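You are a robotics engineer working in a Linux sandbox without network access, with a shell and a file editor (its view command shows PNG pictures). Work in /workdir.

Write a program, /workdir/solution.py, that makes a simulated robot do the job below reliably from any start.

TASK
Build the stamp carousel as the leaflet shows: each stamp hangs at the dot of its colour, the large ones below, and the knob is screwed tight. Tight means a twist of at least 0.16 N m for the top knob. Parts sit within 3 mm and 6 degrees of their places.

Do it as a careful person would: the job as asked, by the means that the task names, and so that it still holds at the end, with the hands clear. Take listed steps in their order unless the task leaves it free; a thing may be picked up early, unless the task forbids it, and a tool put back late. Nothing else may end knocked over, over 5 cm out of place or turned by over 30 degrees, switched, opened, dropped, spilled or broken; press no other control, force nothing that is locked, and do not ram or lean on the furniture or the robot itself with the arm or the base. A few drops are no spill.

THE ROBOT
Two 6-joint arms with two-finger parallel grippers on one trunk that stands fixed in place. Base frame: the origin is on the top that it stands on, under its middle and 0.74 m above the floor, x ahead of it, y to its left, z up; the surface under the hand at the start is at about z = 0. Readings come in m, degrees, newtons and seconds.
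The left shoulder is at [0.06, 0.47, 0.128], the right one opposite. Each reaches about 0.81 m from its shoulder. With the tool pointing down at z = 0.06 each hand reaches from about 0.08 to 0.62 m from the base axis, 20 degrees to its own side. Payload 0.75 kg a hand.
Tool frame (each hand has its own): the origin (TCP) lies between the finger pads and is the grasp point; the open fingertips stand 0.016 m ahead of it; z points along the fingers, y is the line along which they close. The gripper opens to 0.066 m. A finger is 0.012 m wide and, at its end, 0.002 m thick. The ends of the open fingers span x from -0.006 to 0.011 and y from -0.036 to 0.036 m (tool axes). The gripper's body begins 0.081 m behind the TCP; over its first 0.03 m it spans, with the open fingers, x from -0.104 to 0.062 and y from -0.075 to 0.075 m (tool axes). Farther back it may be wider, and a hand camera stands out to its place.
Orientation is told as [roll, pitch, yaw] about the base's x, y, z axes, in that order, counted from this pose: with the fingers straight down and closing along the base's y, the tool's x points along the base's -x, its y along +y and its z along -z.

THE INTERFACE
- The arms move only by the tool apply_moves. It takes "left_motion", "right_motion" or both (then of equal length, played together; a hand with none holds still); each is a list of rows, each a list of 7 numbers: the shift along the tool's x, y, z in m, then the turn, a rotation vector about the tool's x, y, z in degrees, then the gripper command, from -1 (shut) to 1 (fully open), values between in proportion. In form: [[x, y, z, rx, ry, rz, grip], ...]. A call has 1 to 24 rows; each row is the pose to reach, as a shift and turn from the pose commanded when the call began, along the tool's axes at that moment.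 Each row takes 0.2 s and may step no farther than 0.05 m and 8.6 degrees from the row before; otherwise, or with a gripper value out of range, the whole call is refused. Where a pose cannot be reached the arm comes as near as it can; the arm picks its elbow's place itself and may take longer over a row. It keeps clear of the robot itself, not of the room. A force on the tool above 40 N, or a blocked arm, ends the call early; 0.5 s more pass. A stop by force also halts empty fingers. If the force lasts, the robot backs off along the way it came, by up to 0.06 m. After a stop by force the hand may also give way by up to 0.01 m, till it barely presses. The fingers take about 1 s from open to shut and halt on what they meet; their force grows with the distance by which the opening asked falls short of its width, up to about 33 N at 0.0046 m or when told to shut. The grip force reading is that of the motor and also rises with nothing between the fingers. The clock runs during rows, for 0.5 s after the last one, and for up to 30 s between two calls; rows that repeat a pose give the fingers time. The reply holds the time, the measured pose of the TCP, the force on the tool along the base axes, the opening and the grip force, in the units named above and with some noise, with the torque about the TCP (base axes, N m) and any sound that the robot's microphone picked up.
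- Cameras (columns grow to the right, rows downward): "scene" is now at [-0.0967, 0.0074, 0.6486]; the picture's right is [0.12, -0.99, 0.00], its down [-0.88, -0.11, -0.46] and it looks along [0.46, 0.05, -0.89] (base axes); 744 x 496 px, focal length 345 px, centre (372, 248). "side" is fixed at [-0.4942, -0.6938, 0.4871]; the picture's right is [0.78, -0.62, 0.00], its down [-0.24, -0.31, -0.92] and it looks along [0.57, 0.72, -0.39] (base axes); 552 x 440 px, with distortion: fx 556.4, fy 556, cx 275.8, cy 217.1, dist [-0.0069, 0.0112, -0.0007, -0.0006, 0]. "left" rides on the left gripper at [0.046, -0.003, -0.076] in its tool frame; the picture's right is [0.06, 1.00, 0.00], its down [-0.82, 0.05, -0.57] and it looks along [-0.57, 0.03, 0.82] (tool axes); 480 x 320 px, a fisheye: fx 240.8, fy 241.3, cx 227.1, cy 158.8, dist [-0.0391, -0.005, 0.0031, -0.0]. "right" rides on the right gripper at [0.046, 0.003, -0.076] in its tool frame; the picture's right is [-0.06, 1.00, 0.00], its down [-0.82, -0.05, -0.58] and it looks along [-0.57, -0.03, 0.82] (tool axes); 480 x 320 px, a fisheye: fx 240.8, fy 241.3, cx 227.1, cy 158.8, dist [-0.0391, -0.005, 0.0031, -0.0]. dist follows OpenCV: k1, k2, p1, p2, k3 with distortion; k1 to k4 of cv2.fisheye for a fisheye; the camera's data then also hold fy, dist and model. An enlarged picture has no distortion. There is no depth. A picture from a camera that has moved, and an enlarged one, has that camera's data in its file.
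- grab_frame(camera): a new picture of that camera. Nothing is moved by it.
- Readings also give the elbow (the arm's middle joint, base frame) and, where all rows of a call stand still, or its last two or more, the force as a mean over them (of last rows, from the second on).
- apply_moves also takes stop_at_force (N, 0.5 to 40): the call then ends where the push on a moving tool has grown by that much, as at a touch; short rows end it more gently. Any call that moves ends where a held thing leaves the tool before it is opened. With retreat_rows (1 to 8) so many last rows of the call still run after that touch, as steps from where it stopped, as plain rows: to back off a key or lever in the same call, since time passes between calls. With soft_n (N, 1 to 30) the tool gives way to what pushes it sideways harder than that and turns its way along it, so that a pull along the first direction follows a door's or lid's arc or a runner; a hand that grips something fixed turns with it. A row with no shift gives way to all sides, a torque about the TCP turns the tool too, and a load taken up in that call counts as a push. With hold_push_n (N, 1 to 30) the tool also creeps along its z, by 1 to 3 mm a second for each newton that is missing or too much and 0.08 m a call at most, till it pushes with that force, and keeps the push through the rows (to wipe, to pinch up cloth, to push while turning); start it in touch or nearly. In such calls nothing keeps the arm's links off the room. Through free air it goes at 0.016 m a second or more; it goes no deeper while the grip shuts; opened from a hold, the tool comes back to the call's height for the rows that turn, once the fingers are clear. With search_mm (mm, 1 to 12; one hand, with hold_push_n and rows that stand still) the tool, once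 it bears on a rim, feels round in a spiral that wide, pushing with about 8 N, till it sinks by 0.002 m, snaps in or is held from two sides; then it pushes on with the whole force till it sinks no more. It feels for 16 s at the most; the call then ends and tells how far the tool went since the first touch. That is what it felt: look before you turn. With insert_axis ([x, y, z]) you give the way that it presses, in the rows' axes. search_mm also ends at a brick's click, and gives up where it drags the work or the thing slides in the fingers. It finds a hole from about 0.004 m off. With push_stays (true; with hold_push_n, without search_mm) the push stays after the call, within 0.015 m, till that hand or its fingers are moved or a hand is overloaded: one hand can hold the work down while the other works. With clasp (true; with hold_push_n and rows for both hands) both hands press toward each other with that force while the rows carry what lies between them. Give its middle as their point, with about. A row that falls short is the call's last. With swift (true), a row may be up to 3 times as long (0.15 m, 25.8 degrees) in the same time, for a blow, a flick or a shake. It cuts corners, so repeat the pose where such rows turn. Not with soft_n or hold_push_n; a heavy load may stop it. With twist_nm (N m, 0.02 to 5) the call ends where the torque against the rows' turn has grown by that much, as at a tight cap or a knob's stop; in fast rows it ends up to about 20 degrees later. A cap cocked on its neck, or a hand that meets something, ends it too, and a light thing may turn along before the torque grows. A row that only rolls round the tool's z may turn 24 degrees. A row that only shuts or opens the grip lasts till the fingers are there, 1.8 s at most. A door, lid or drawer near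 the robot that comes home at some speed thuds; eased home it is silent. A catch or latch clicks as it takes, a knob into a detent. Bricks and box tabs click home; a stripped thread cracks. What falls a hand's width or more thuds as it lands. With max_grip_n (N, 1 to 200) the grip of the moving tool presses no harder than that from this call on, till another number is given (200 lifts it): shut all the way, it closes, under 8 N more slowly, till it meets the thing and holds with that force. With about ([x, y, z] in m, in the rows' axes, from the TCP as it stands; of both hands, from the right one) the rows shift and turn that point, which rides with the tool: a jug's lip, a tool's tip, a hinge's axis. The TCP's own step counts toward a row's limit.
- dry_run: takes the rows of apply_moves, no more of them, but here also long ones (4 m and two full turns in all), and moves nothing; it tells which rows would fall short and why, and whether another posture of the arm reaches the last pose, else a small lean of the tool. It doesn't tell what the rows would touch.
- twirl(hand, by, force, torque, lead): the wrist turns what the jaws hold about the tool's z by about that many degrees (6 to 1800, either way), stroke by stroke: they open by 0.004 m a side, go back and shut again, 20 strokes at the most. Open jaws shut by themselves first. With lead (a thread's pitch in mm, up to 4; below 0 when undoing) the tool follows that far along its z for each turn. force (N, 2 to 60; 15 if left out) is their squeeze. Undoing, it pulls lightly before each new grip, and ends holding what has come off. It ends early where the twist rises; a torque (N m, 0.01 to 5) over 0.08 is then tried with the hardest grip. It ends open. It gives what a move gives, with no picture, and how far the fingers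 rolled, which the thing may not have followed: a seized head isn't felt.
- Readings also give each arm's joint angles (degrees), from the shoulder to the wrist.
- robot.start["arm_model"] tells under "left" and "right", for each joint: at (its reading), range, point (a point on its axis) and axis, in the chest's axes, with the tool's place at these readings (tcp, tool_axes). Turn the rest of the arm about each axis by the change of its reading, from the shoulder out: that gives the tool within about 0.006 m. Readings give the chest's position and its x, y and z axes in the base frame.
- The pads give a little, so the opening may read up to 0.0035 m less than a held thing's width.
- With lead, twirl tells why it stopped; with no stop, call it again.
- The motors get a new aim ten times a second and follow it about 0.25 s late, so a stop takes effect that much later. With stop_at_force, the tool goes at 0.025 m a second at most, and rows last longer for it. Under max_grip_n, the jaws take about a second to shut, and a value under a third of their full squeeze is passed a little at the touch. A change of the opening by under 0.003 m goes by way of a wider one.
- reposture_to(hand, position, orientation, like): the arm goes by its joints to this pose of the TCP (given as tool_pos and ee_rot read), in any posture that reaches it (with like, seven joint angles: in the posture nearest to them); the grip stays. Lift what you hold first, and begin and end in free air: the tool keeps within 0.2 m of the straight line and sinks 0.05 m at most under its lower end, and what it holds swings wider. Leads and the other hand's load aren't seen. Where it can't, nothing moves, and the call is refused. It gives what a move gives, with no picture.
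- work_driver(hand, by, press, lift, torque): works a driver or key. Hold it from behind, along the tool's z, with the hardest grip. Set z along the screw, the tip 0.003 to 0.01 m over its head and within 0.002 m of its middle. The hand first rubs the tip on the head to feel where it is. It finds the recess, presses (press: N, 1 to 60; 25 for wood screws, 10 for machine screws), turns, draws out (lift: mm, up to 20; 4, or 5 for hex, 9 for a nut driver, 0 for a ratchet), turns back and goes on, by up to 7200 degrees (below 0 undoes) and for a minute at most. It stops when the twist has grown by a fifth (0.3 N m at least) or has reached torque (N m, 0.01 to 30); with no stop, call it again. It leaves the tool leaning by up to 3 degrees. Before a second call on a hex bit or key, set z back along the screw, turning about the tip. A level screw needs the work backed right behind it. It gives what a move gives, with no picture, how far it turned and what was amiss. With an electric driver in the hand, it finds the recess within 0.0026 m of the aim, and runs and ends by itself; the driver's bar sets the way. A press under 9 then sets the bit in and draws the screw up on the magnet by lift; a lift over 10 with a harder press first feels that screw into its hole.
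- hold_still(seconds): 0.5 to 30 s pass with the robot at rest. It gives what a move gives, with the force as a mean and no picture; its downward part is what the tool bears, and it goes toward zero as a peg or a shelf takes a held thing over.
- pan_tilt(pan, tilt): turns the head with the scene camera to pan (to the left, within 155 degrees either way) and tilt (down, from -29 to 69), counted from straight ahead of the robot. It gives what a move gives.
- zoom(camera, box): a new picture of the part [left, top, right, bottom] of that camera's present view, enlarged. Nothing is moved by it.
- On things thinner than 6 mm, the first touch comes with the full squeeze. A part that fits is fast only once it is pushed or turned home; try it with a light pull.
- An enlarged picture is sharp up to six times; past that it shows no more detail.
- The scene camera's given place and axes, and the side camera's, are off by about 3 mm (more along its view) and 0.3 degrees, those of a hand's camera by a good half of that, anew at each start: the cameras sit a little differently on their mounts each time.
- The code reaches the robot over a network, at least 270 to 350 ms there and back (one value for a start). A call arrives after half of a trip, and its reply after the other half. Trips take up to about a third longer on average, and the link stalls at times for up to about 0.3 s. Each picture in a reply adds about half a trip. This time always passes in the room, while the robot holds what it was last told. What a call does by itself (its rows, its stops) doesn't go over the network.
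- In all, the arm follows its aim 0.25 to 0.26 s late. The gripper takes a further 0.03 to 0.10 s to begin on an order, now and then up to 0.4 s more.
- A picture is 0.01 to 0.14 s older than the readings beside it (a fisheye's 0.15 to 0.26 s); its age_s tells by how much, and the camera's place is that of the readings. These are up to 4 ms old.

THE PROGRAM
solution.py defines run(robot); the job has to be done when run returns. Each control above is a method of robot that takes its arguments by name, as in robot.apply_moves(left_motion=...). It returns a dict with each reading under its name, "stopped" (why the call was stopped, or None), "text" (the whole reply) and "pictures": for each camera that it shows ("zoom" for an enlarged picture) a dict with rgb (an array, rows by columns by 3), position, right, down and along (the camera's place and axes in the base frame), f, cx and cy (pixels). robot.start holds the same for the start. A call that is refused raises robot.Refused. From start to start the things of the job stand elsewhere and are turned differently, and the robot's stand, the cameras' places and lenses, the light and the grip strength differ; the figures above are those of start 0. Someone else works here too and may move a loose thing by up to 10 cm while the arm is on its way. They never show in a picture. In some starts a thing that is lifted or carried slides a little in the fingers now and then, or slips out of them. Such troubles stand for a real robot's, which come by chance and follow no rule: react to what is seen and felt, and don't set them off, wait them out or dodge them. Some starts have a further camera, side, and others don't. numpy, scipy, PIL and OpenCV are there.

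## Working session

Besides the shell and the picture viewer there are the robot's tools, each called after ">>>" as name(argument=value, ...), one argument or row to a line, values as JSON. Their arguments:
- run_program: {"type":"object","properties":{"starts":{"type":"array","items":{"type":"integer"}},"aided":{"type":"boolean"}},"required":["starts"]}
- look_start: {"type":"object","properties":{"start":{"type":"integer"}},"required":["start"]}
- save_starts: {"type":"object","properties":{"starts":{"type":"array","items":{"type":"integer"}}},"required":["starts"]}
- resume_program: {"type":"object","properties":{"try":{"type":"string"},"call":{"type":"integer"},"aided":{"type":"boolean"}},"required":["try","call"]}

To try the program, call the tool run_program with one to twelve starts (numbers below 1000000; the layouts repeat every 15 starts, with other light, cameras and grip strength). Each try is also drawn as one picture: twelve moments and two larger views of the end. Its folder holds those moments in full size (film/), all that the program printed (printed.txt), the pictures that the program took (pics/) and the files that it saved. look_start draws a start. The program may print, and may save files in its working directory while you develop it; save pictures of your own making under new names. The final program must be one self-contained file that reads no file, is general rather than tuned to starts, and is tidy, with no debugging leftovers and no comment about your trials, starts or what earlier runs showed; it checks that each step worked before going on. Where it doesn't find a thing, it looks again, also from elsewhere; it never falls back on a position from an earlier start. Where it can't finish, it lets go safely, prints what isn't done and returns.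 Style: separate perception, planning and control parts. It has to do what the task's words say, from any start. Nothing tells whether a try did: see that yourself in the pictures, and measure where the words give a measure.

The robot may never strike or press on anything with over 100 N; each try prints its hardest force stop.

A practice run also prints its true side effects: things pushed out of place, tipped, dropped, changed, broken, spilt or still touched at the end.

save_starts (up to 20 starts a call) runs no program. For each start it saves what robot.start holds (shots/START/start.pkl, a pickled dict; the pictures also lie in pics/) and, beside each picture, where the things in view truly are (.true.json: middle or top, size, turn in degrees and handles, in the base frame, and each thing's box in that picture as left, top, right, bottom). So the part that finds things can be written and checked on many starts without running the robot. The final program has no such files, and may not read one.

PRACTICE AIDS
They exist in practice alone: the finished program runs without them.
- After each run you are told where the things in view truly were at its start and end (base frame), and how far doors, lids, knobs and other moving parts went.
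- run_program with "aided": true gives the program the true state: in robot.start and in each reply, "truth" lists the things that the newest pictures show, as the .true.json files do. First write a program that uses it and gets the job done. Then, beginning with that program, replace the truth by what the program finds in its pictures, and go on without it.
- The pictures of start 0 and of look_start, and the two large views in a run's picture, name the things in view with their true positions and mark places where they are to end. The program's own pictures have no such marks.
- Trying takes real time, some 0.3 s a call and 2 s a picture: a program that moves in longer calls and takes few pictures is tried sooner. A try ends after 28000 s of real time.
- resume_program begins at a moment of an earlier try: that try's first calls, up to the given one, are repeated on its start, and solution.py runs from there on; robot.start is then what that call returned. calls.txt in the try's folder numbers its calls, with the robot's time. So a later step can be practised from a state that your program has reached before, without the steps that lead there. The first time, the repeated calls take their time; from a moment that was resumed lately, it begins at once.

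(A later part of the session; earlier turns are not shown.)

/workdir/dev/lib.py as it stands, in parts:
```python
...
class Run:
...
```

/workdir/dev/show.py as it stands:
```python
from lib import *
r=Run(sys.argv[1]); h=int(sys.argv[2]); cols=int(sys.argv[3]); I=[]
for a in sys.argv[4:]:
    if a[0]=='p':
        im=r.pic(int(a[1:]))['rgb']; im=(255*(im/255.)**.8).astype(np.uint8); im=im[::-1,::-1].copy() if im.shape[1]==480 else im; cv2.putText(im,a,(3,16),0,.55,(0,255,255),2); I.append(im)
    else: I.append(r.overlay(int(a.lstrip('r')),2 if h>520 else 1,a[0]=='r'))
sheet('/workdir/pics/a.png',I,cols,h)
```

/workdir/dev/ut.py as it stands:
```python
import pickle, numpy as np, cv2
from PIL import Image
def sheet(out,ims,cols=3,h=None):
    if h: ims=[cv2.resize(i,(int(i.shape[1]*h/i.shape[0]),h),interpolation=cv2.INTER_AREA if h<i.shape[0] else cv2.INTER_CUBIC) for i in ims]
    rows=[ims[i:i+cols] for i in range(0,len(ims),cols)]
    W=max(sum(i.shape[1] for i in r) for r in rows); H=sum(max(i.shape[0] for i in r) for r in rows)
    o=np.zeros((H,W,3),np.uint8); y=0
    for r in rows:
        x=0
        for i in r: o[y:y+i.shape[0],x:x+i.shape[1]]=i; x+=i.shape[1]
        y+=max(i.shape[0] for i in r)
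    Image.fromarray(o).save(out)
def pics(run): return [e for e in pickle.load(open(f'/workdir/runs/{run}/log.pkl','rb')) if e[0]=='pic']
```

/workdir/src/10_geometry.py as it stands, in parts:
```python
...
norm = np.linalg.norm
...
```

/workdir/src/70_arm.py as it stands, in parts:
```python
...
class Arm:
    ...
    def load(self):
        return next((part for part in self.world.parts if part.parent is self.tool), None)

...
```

```bash
cd /workdir && bash dev/br 043_start19 1 500 | sed -n '/INJECT small/,$p' | head -50; cat runs/043_start19/printed.txt | cut -c1-200; grep -i knob runs/043_start19/log.txt | cut -c1-150 | grep -v stock
```

```text
[307 469s]   >> INJECT small wheel [128.   78.  209.2] tilt 0.0 yaw 77.7
[308 474s]   LOSE small wheel [140.3  74.9 227.6] tilt 0.1 yaw 79.1 no truth
[309 475s] SETBACK the small wheel slipped out of the left hand
[315 480s]   found small wheel fit 577 0.70 [55.4 97.4 20.5] tilt 176.9 yaw -138.3 err [-0.8  0.8  0.5] true tilt 180
[319 503s]     travel left [ 56. 158. 100.] miss [ 0.1  4.4 -3.3] q [-90.  -4. 120.  -3.  64.   1.] F [-0.5, 7.2, -1.0] w 34.6
[320 503s]     seen small wheel left [55.6 97.5 20.4] tilt 179.7 yaw -138.6 err [-0.5  0.4  0.4] true tilt 180
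[320 503s]   -- take left small wheel 
[322 512s]     travel left [112. 144.  53.] miss [ 1.7 -1.1 -0.2] q [-56.   4. 134. -60.  52.  34.] F [0.4, -1.7, 4.2] w 21.5
[323 512s]     seen small wheel left [55.7 97.6 20.1] tilt 179.8 yaw -138.5 err [-0.4  0.6  0.1] true tilt 180
[324 515s]     glide miss [ 0.4 -1.5  0.2] F [1.2, -1.8, 3.2] w 21.5
[325 516s]     settle 1 [ 0.1 -0.6  0.4] trim [ 0.02 -0.04  0.08 -0.11  0.04  0.11]
[326 519s]     glide miss [-0.8  0.9 -2. ] F [0.0, 1.2, -5.9] w 21.5
[327 520s]     grip (0, 25) 32.4 F [-0.1, -0.3, -2.1] w 3.4
[328 522s]     glide miss [-0.8  0.6 -1.1] F [-1.1, -0.1, -6.2] w 2.8 load [46.5 93.2 49.3] tilt 133.7 yaw -139.2 err [2.9 5.  3.3] true tilt 135
[328 522s]   -- set_down left
[330 530s]     travel left [165. 259. 108.] miss [-0.3  0.9  0.4] q [-95. -11. 137.  38.  76. -37.] F [0.1, -1.2, 3.7] w 2.8 load [197.7 271.3  68.4] tilt 47.2 yaw 14.9 e
[331 532s]     glide miss [ 0.1 -0.3  1.9] F [-0.7, -2.0, 8.2] w 3.0 load [198.5 269.8  45.2] tilt 46.8 yaw 14.3 err [-6.3  7.7  2. ] true tilt 44
[331 532s]   LOSE small wheel [198.5 269.8  45.2] tilt 46.8 yaw 14.3 err [-6.3  7.7  2. ] true tilt 44
[332 533s]     grip (0.020999999999999998,) 0.2 F [-0.2, -1.8, 4.0] w 21.0
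[333 538s]     glide miss [-0.6  0.7 -1.6] F [1.1, 1.3, -4.8] w 21.0
[336 542s]   found small wheel fit 624 0.84 [209.2 260.9   9.6] tilt 0.3 yaw -139.3 err [1.1 0.9 1.6] true tilt 0
[336 542s]   -- take left small wheel 
[338 557s]     travel left [208. 262.  64.] miss [-0.3 -1.5 -0.9] q [-54. -22. 148.  -3.  34.   2.] F [4.5, -4.9, 1.1] w 35.0
[339 557s]     seen small wheel left [209.7 261.3   8.8] tilt 0.3 yaw -139.2 err [1.7 1.2 0.8] true tilt 0
[340 560s]     glide miss [ 1.2 -0.3  0.1] F [1.3, 0.7, 3.5] w 35.0
[341 561s]     grip (0, 25) 22.3 F [1.2, 0.7, 0.6] w 18.4
[342 563s]     glide miss [-1.6  1.5 -1.5] F [1.2, 1.4, -5.6] w 18.4 load [209.7 264.   29.2] tilt 0.2 yaw -138.9 err [0.6 0.9 1.2] true tilt 0
[345 569s]     travel left [149.  26. 227.] miss [-1.6  0.4 -1.5] q [-78.   4.  87.  -3.  69.   1.] F [-1.8, 8.7, -4.9] w 18.4 load [147.8  25.5 201.6] tilt 0.2 yaw -164.
[346 569s]     held small wheel left [-0.1  0.  -0.3] [-19.4   0.1] err [0.7 1.5 0.1] true tilt 0
[347 571s]     glide miss [-0.5 -1.   0. ] F [-0.2, -1.2, 4.6] w 18.4 load [148.7  24.  188.1] tilt 0.2 yaw -163.3 err [-0.4 -0.1  0.1] true tilt 0
[348 571s]     held small wheel left [-0.1  0.  -0.3] [-19.4   0. ] err [ 0.6  0.8 -0.1] true tilt 0
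[348 571s]     UNSEEN foot left
[349 571s]     held small wheel scene [-0.1 -0.  -0.3] [-19.4  -0. ] err [0.8 0.7 0.2] true tilt 0
[350 571s]     held small wheel left [-0.1 -0.  -0.3] [-19.4   0. ] err [ 0.7  0.8 -0.1] true tilt 0
[350 571s]     UNSEEN foot left
[351 571s]     held small wheel scene [-0.1 -0.  -0.3] [-19.4  -0. ] err [0.7 0.8 0. ] true tilt 0
[352 575s]     glide miss [-0.9 -0.2 -0.8] F [0.6, -1.1, 4.1] w 18.4 load [148.4  24.8 172.8] tilt 0.0 yaw -163.0 err [-0.7  0.8  0.8] true tilt 0
[353 575s]     held small wheel left [-0.1 -0.  -0.3] [-19.4   0. ] err [0.7 1.3 0.4] true tilt 0
[354 576s]     grip (0, 6) 7.5 F [-0.1, 4.9, -1.1] w 18.8 load [148.4  26.2 169.8] tilt 0.7 yaw -163.0 err [-0.7  0.1  0.8] true tilt 1
[355 578s]     glide miss [-0.7 -0.5 -0.7] F [-0.2, -2.5, 3.8] w 18.8 load [148.5  24.5 157.2] tilt 0.2 yaw -163.1 err [-0.6  0.5  0.2] true tilt 0
[356 578s]     held small wheel left [-0.1 -0.  -0.3] [-19.4   0. ] err [0.5 1.2 0.6] true tilt 0
[357 580s]     glide miss [-1.  -0.3  0.1] F [0.4, -1.9, 2.8] w 18.8 load [148.3  24.8 151.2] tilt 0.3 yaw -162.9 err [-0.8  0.7  0.2] true tilt 0
[358 581s]     grip (0.0345,) 0.0 F [0.2, 1.6, 1.5] w 34.8
[359 583s]     glide miss [ 0.1  0.3 -0.8] F [2.3, -7.8, 1.9] w 34.8
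[362 587s]     seen small wheel scene [149.5  25.  148.1] tilt 0.1 yaw -162.7 err [0.4 1.  0.1] true tilt 0
[363 587s]     seen small wheel scene [149.6  25.  148.1] tilt 0.1 yaw -162.7 err [0.4 1.  0.1] true tilt 0
[365 587s]   LOSE knob [ 16.2 331.2   8. ] tilt 0.0 yaw 0.0 
[366 587s] cpu 142.559926272
Setback: the large wheel slipped out of the left hand
Setback: the small wheel slipped out of the left hand
The carousel is built, its knob tight.
[5 1s]   found knob fit 56 0.92 [ 11.  330.7   8. ] tilt 0.0 yaw 0.0 
[365 587s]   LOSE knob [ 16.2 331.2   8. ] tilt 0.0 yaw 0.0 
```

View /workdir/runs/043_start19/film.png

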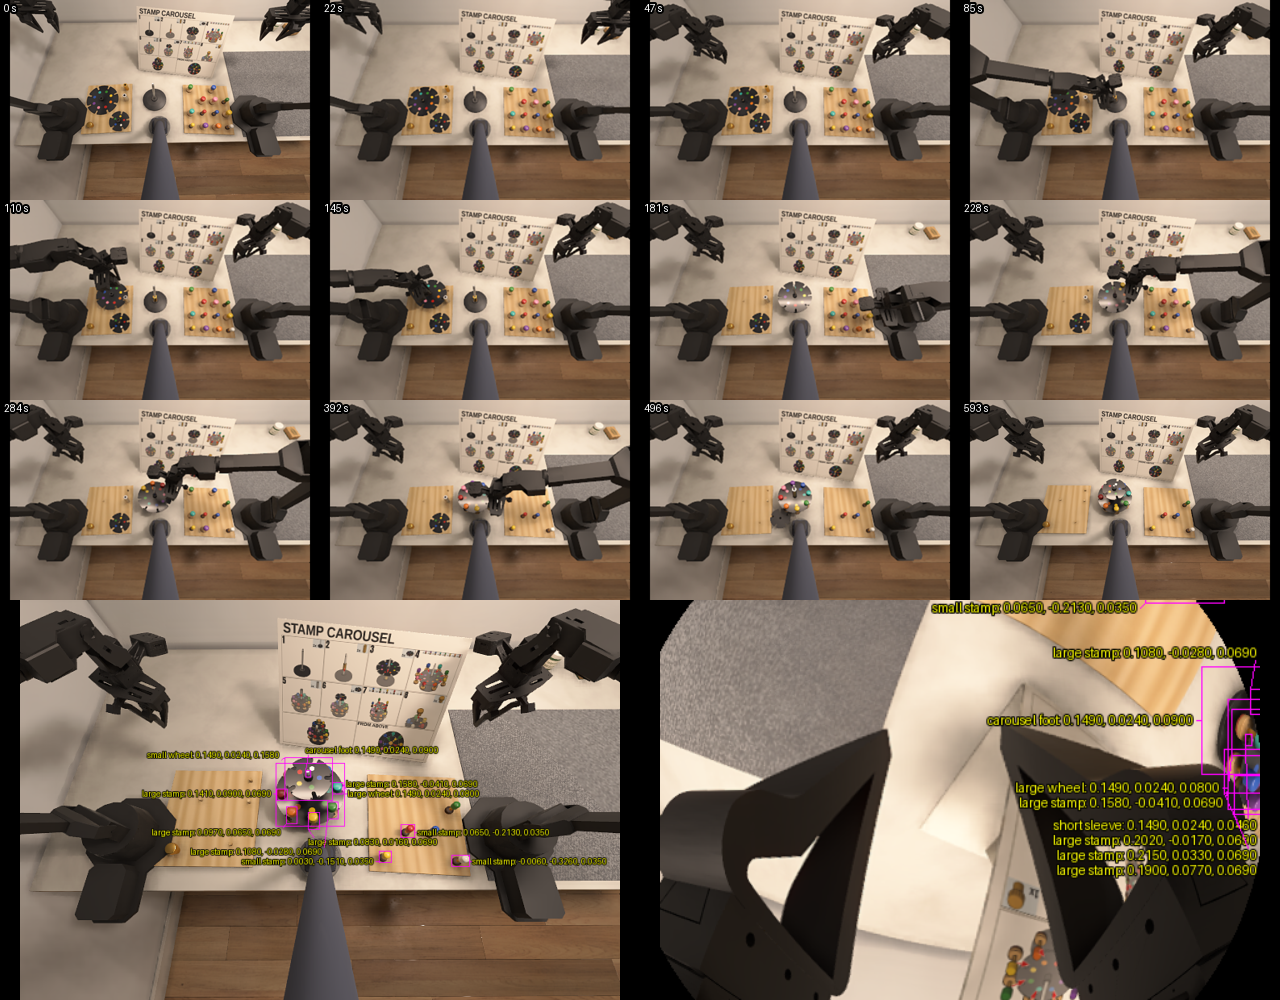

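```bash
cd /workdir && grep -E "stock.*kn" runs/043_start19/log.txt | sed -E 's/ (losl|shsl|lawh|smwh|[a-z]{2}(la|sm)):[0-9]+ [0-9.]+\/[0-9]+//g'; bash dev/br 043_start23 1 500 | sed -n '/INJECT small/,$p' | head -40
```

```text
[23 45s]     stock kn:80 0.90/97
[58 91s]     stock kn:111 0.90/97
[75 114s]     stock kn:131 0.90/97
[78 114s]     stock kn:216 0.90/97
[261 406s]     stock kn:406 0.87/94
[265 406s]     stock kn:448 0.87/94
[298 454s]     stock kn:488 0.91/98
[313 480s]     stock kn:516 0.91/98
[317 480s]     stock kn:596 0.89/96
[364 587s]     stock kn:709 0.10/11
[365 587s]     stock kn:715 0.13/14
[334 532s]   >> INJECT small wheel [136.9  72.8 192.2] tilt 0.1 yaw 81.5
[335 537s]   LOSE small wheel [152.   68.4 206.9] tilt 0.2 yaw 83.2 no truth
[336 538s] SETBACK the small wheel slipped out of the left hand
[376 542s]   -- spot_from left  
[378 992s]     travel left [139. 127. 100.] miss [-3.8  0.5 -1.7] q [-79.   4. 111.   3.  65.  -0.] F [-1.2, 8.1, -1.9] w 34.7
[379 992s]   -- spot_from left  
[381 1011s]     travel left [ 99.  96. 100.] miss [0.1 1.1 0.5] q [-86.   8. 105.   3.  66. -57.] F [1.9, -0.9, 4.0] w 34.7
[382 1011s]   -- spot_from left  
[384 1027s]     travel left [212. 148. 110.] miss [-1.  -1.7 -0.3] q [-67.   4. 109.   3.  67.  62.] F [3.4, -8.0, 0.8] w 34.7
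[385 1027s]   -- spot_from right  
[389 1047s]     travel right [135. -30. 170.] miss [ 0.5  0.8 -0.9] q [80. 17. 78. -0. 87.  2.] F [-1.6, -10.9, -3.6] w 37.6
[390 1047s]   found small wheel fit 3606 0.62 [172.9 170.8  48.3] tilt 139.4 yaw 49.8 no truth
[394 1069s]     travel left [153. 221. 100.] miss [-0.7 -1.3  1.3] q [-71. -11. 128.   3.  63.  -0.] F [0.8, -1.3, 3.9] w 34.7
[395 1069s]     UNSEEN small wheel left
[397 1073s]     travel left [117. 185. 100.] miss [-0.4  1.4 -1.4] q [-80.  -6. 124.   3.  63. -58.] F [0.7, 6.4, -1.7] w 34.7
[398 1073s]     UNSEEN small wheel left
[400 1079s]     travel left [203. 217. 100.] miss [ 0.4 -0.6  1.4] q [-62.  -7. 123.   3.  63.  59.] F [-3.0, 2.9, -3.2] w 34.7
[401 1079s]     UNSEEN small wheel left
[401 1079s]   -- take left small wheel 
[403 1112s]     travel left [232. 134.  99.] miss [-0.2  1.4 -1.7] q [-55.  33.  77. -15. 108.  65.] F [-6.7, 7.8, -0.2] w 20.7
[404 1112s]     UNSEEN small wheel left
[404 1112s]   LOSE small wheel [172.9 170.8  48.3] tilt 139.4 yaw 49.8 no truth
[404 1112s] SETBACK the small wheel is not where it was
[442 1119s]   -- spot_from left  
[444 1499s]     travel left [152. 227. 100.] miss [1.1 0.5 0.1] q [-71. -12. 129.   3.  63.   1.] F [0.9, 0.0, 2.5] w 20.7
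[445 1499s]   -- spot_from left  
[447 1514s]     travel left [116. 191. 100.] miss [-0.4  1.6 -0.8] q [-80.  -8. 125.   3.  63. -59.] F [-0.2, 6.0, -1.3] w 20.7
[448 1514s]   found small wheel fit 6244 0.59 [260.5 142.3  37.8] tilt 34.6 yaw -0.5 no truth
[448 1514s]   -- take right small wheel 
[452 1543s]     travel right [269. 140.  90.] miss [-3.2 -1.5 -0.3] q [71. 53. 33. -1. 76. 54.] F [-7.3, -18.9, -3.0] w 34.6
[453 1543s]     UNSEEN small wheel right
[453 1543s]   LOSE small wheel [260.5 142.3  37.8] tilt 34.6 yaw -0.5 no truth
[453 1543s] SETBACK the small wheel is not where it was
[458 1551s] cpu 1040.694437135
```

```bash
cd /workdir/dev && python3 show.py 043_start19 420 4 p317 p320 p323 p335 p336 p339 p360 p364 2>&1 | tail -3; grep -E "^\[(31[7-9]|32[0-2]) " ../runs/043_start19/log.txt | cut -c1-200
```

```text
    p=dict(s.pics[i])
           ~~~~~~^^^
KeyError: 335
[317 480s]     stock kn:596 0.89/96 smwh:597 0.81/171 whsm:598 0.91/134 resm:599 0.89/116 yesm:600 0.86/103 grsm:601 0.89/144 blsm:602 0.91/128
[317 480s]   -- look_closer small wheel
[317 480s]     route [[288.0, 364.0, 182.0], [56.0, 158.0, 100.0]] worst [0.0, 0.0, 0.0] 0.5s
[319 503s]     travel left [ 56. 158. 100.] miss [ 0.1  4.4 -3.3] q [-90.  -4. 120.  -3.  64.   1.] F [-0.5, 7.2, -1.0] w 34.6
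[320 503s]       fit 603 left SMALL_WHEEL 1 share 0.76 n 124 [0.5 0.6 0.3] [-3.  -0.5 -0.3] chi 3 0.2s
[320 503s]       fit 604 left SMALL_WHEEL 1 share 0.67 n 114 [ 0.6 -0.1  1.2] [-1.1 -0.9 -0.5] chi 0 0.2s
[320 503s]     seen small wheel left [55.6 97.5 20.4] tilt 179.7 yaw -138.6 err [-0.5  0.4  0.4] true tilt 180
[320 503s]     grasp w 6.0 lean 43
[320 503s]   -- take left small wheel 
[320 503s]     route [[57.0, 162.0, 97.0], [112.0, 144.0, 53.0]] worst [0.0, 0.0, 0.0] 0.5s
[322 512s]     travel left [112. 144.  53.] miss [ 1.7 -1.1 -0.2] q [-56.   4. 134. -60.  52.  34.] F [0.4, -1.7, 4.2] w 21.5
```

```bash
cd /workdir/dev && python3 - <<'E'
from lib import *
r=Run('043_start19')
print([k for k in r.pics if isinstance(k,int) and k>310])
E
python3 show.py 043_start19 420 4 p315 p317 p320 p323 p334 p336 p339 p364 2>&1 | tail -3
```

```text
[312, 313, 314, 315, 316, 317, 320, 323, 336, 339, 343, 346, 348, 349, 350, 351, 353, 356, 362, 363, 364, 365, 366]
    p=dict(s.pics[i])
           ~~~~~~^^^
KeyError: 334
```

View /workdir/pics/a.png

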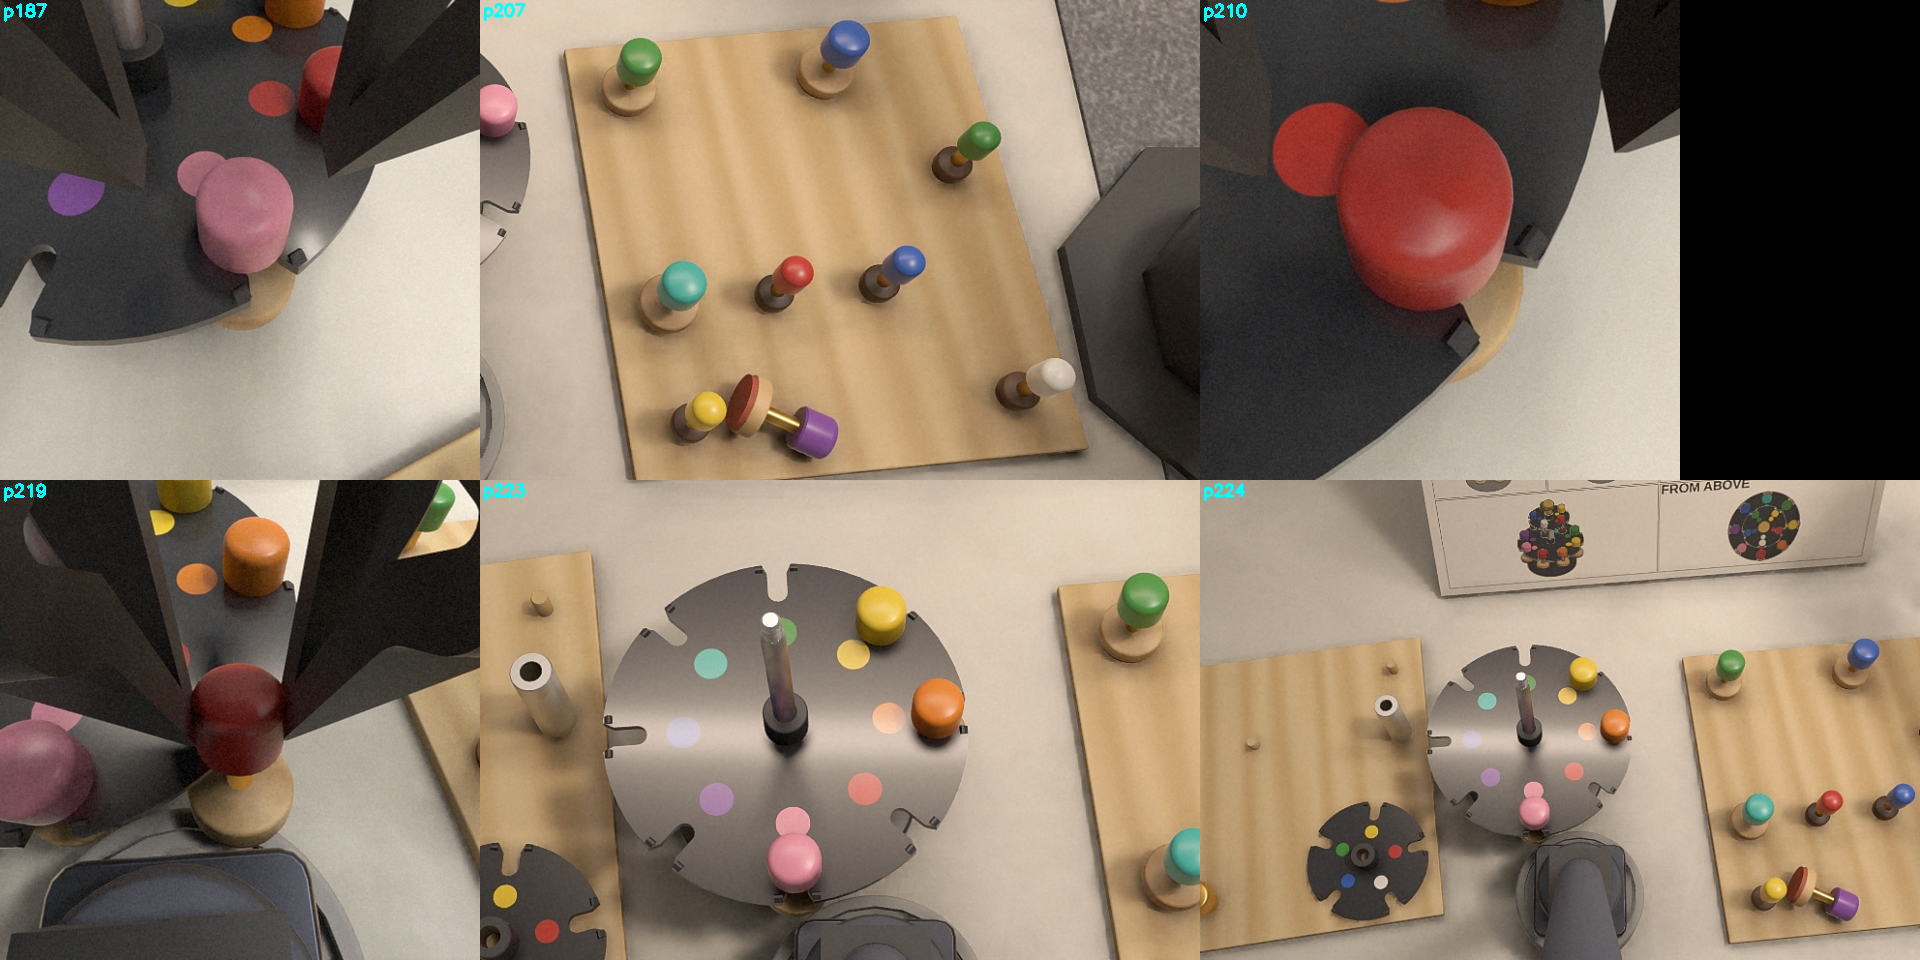

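```bash
cd /workdir/dev && python3 show.py 043_start19 330 3 p315 p317 p323 p336 p339 p364 2>&1 | tail -3
```

```text
(no output)
```

View /workdir/pics/a.png

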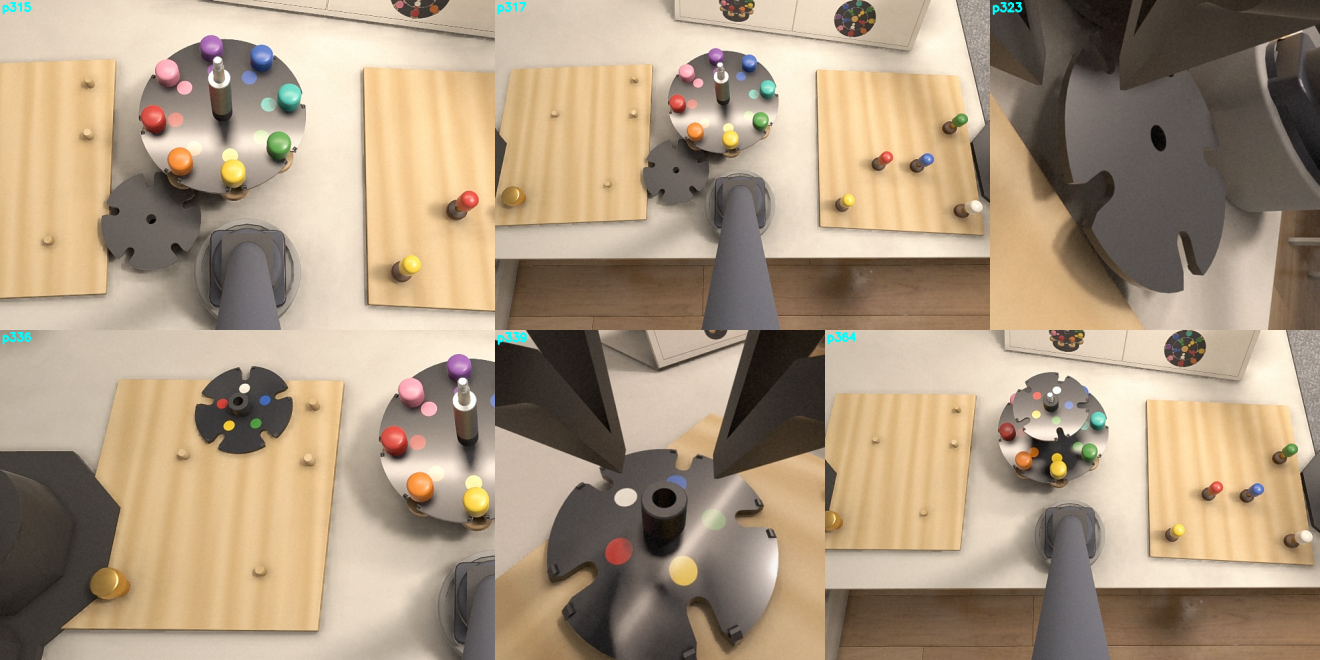

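```bash
cd /workdir/dev && cat > knocks.py <<'E'
import sys,glob,pickle,numpy as np
from multiprocessing import Pool
def scan(d):
    out=[];last=None;n=0
    try: f=open(d+'/rec.pkl','rb')
    except Exception: return d,None
    while True:
        try: e=pickle.load(f)
        except Exception: break
        if e[0]=='call':
            T=[t for t in (e[4].get('truth') or []) if 'foot' in t['name']]
            if T:
                n+=1;t=T[0];c=np.array(t['centre'][:2])*1e3
                if t['tilt']>1 or (last is not None and np.linalg.norm(c-last)>2.5): out.append((e[1],t['tilt'],np.round(c-last).tolist() if last is not None else 0))
                last=c
    return d,(n,out) if n else None
D=[d for p in sys.argv[1:] for d in sorted(glob.glob(f'/workdir/runs/{p}*'))]
with Pool(4) as P:
    for d,r in P.imap(scan,D):
        if r and r[1]: print(d.split('/')[-1],r[0],r[1][:8])
E
nproc; time python3 knocks.py 02 03 04; cd ..; grep -l "slipped" runs/0*/printed.txt | while read f; do d=$(dirname $f); if ! grep -q INJECT $d/log.txt 2>/dev/null; then echo $d; grep -A3 -E "LOSE" $d/log.txt | grep -E "LOSE|found" | head -3 | cut -c1-130; fi; done
```

```text
2
028_start8 756 [(276, 14, [22.0, -10.0]), (277, 19, [13.0, 6.0]), (278, 19, [0.0, 0.0]), (279, 0, [-28.0, 16.0])]
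043_start14 198 [(147, 2, [0.0, -2.0]), (148, 2, [1.0, -1.0]), (149, 0, [-1.0, 3.0])]
043_start18 259 [(216, 27, [37.0, 31.0]), (217, 0, [-48.0, -8.0])]
runs/029_start58
[70 114s]   LOSE large wheel [161.5 151.3 180.8] tilt 0.3 yaw 23.3 
[160 247s]   LOSE purple large stamp [   7.8 -227.8    8. ] tilt 0.0 yaw -0.0 
[161 247s]   found purple large stamp fit 234 0.93 [  40.6 -207.     3.1] tilt 0.4 yaw -0.0 
runs/030_start71
[303 466s]   LOSE small wheel [ 88.5  72.3 129.5] tilt 0.6 yaw 76.6 no truth
runs/035_start4
[326 514s]   LOSE small wheel [ 25.7 127.4   0. ] tilt 135.2 yaw -162.4 no truth
[348 561s]   LOSE small wheel [ 48.7 116.2   1.6] tilt 135.3 yaw -108.0 no truth
[370 607s]   LOSE small wheel [ 66.9 110.6   0.5] tilt 133.9 yaw -93.8 err [  5.7  14.1 -16.5] true tilt 180
runs/042_start84
[70 111s]   LOSE large wheel [144.8 289.4  33.8] tilt 0.3 yaw 35.7 
real	0m4.064s
user	0m5.179s
sys	0m2.175s
```

```bash
cd /workdir && grep -E "^\[(26[5-9]|27[0-9]|28[0-2]) " runs/028_start8/log.txt | grep -v -E "  fit |stock" | cut -c1-170; cat dev/e8.py; cat dev/ed.py; for r in 029_start58 030_start71 042_start84; do grep -m1 -B4 -A6 "slipped" runs/$r/log.txt | grep -E ">>|found|LOSE|route|glide" | cut -c1-170; done
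```

```text
[265 403s]     seen green large stamp right [ 191.8 -138.7    8. ] tilt 0.0 yaw 0.0 err [ 4.8  1.3 -0.5] true tilt 0
[266 406s]     glide miss [0.8 0.7 2.2] F [0.6, 0.1, 3.9] w 38.0
[269 409s]     settle 3 [ 0.2 -0.  -0.3] trim [ 0.01  0.03  0.06  0.   -0.11  0.03]
[270 410s]     grip (0, 25) 24.3 F [2.0, -0.8, 2.9] w 21.6
[271 412s]     glide miss [-0.8 -0.2 -1. ] F [-0.3, -1.3, -5.3] w 21.6 load [ 190.7 -139.1   29. ] tilt 0.3 yaw 0.0 err [4.8 2.  0.5] true tilt 0
[271 412s]     route [[191.0, -138.0, 108.0], [72.0, -48.0, 157.0]] worst [0.0, 0.0, 3.7] 1.0s
[273 417s]     travel right [ 73.   2. 107.] miss [ 1.3 -0.8 -1. ] q [ 83.  22.  84.  11.  73. -64.] F [-1.0, -11.0, -2.3] w 21.6 load [73.5  0.2 52.4] tilt 2.0 yaw 79.9 
[274 417s]     held green large stamp right [0.5 0.3 0.3] [-10.   -0.6] err [2.6 2.2 0.2] true tilt 2
[274 417s]     seen large wheel right [177.4  17.4  70.1] tilt 2.1 yaw -126.6 err [4.6 2.5 0.1] true tilt 2
[275 419s]     glide miss [-0.2 -0.5 -0.7] F [-2.7, -11.0, -2.1] w 21.6 load [88.7  3.6 52.5] tilt 2.0 yaw 79.9 err [ 3.5  0.  -0.1] true tilt 1
[277 426s]     glide miss [-17.    7.5  10.2] F [-8.6, -7.6, 9.2] w 21.6 load [170.1 -40.9  58. ] tilt 2.0 yaw 82.5 err [ 4.   1.  -0.5] true tilt 3
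[278 426s]     held green large stamp right [0.6 0.3 0.4] [-9.9 -0.7] err [ 4.5  3.  -0.3] true tilt 3
[278 426s]     UNSEEN large wheel right
[278 426s] SETBACK the large wheel does not stand as expected
[279 430s]     glide miss [ 0.1  0.2 -0.2] F [3.3, 9.3, -0.4] w 21.6 load [163.6 -87.8  52.1] tilt 2.1 yaw 80.3 err [ 4.5  0.6 -0.5] true tilt 3
[279 430s] == recover
[279 430s]     route [[152.0, -135.0, 132.0], [288.0, -364.0, 155.0]] worst [1.3, 0.0, 0.0] 0.4s
[282 438s]     travel right [ 288. -364.  155.] miss [-0.1  0.1  1. ] q [ 25. -26. 130.  -1.  67.   3.] F [5.1, 3.4, 2.4] w 21.6 load [ 286.6 -364.3  101. ] tilt 0.1 yaw 


def experiment(job):
    rng=np.random.default_rng(int(np.asarray(_S['robot'].start['left_wrist_force']).dot([1e3,1e4,1e5])+_S['robot'].start['left_tool_pos'][0]*1e7)%2**31)
    fate={p.name:(rng.random()<(PROB if 'stamp' in p.name else PROB2),rng.random()) for p in job.world.kit}
    follow=Arm.follow; travel=Arm.travel; flag=[0]
    def tr(self,*a,**k):
        flag[0]=1
        try: return travel(self,*a,**k)
        finally: flag[0]=0
    def fo(self,path,**k):
        p=self.load
        if flag[0] and p and fate[p.name][0] and len(path)>2:
            n=int(fate[p.name][1]**1.5*len(path)); fate[p.name]=(0,0)
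            if n: follow(self,path[:n])
            log('  >> INJECT',p.name,P(p.pose))
            self.robot.apply_moves(**{self.hand+'_motion':[[0,0,0,0,0,0,2*(p.kind.grip_width+8)/66-1]]})
            path=path[n:]
        return follow(self,path,**k)
    Arm.follow=fo; Arm.travel=tr
    job.run()
PROB,PROB2=0.1,0.2
def sub(f,a,b):
    f='/workdir/'+f; s=open(f).read(); assert s.count(a)==1,(f,a[:60],s.count(a)); open(f,'w').write(s.replace(a,b))
def cut(f,a,b,new):
    f='/workdir/'+f; s=open(f).read(); assert s.count(a)==1,(f,a,s.count(a)); i=s.index(a); j=s.index(b,i+1) if b else len(s); open(f,'w').write(s[:i]+new+s[j:])
[68 109s]     route [[158.0, 258.0, 134.0], [132.0, 57.0, 253.0]] worst [0.0, 0.0, 0.0] 1.0s
[70 114s]   >> apply_moves stopped in row 11 (left hand): the held thing left the tool; the commanded pose is now the measured one
[70 114s]   LOSE large wheel [161.5 151.3 180.8] tilt 0.3 yaw 23.3 
[71 116s]     route [[161.0, 153.0, 205.0], [287.0, 364.0, 180.0]] worst [0.0, 0.0, 0.0] 0.4s
[301 461s]     route [[43.0, 171.0, 54.0], [141.0, 36.0, 253.0]] worst [0.0, 0.0, 0.0] 0.8s
[303 466s]   >> apply_moves stopped in row 8 (left hand): the held thing left the tool; the commanded pose is now the measured one
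[303 466s]   LOSE small wheel [ 88.5  72.3 129.5] tilt 0.6 yaw 76.6 no truth
[304 467s]     route [[88.0, 74.0, 155.0], [286.0, 364.0, 180.0]] worst [0.0, 0.0, 0.0] 0.5s
[68 108s]     route [[159.0, 258.0, 134.0], [163.0, -44.0, 228.0]] worst [0.0, 0.0, 0.0] 0.9s
[70 111s]   >> apply_moves stopped in row 1 (left hand): the held thing left the tool; the commanded pose is now the measured one
[70 111s]   LOSE large wheel [144.8 289.4  33.8] tilt 0.3 yaw 35.7 
[71 112s]     route [[143.0, 291.0, 58.0], [286.0, 364.0, 180.0]] worst [0.2, 4.2, 0.0] 0.9s
```

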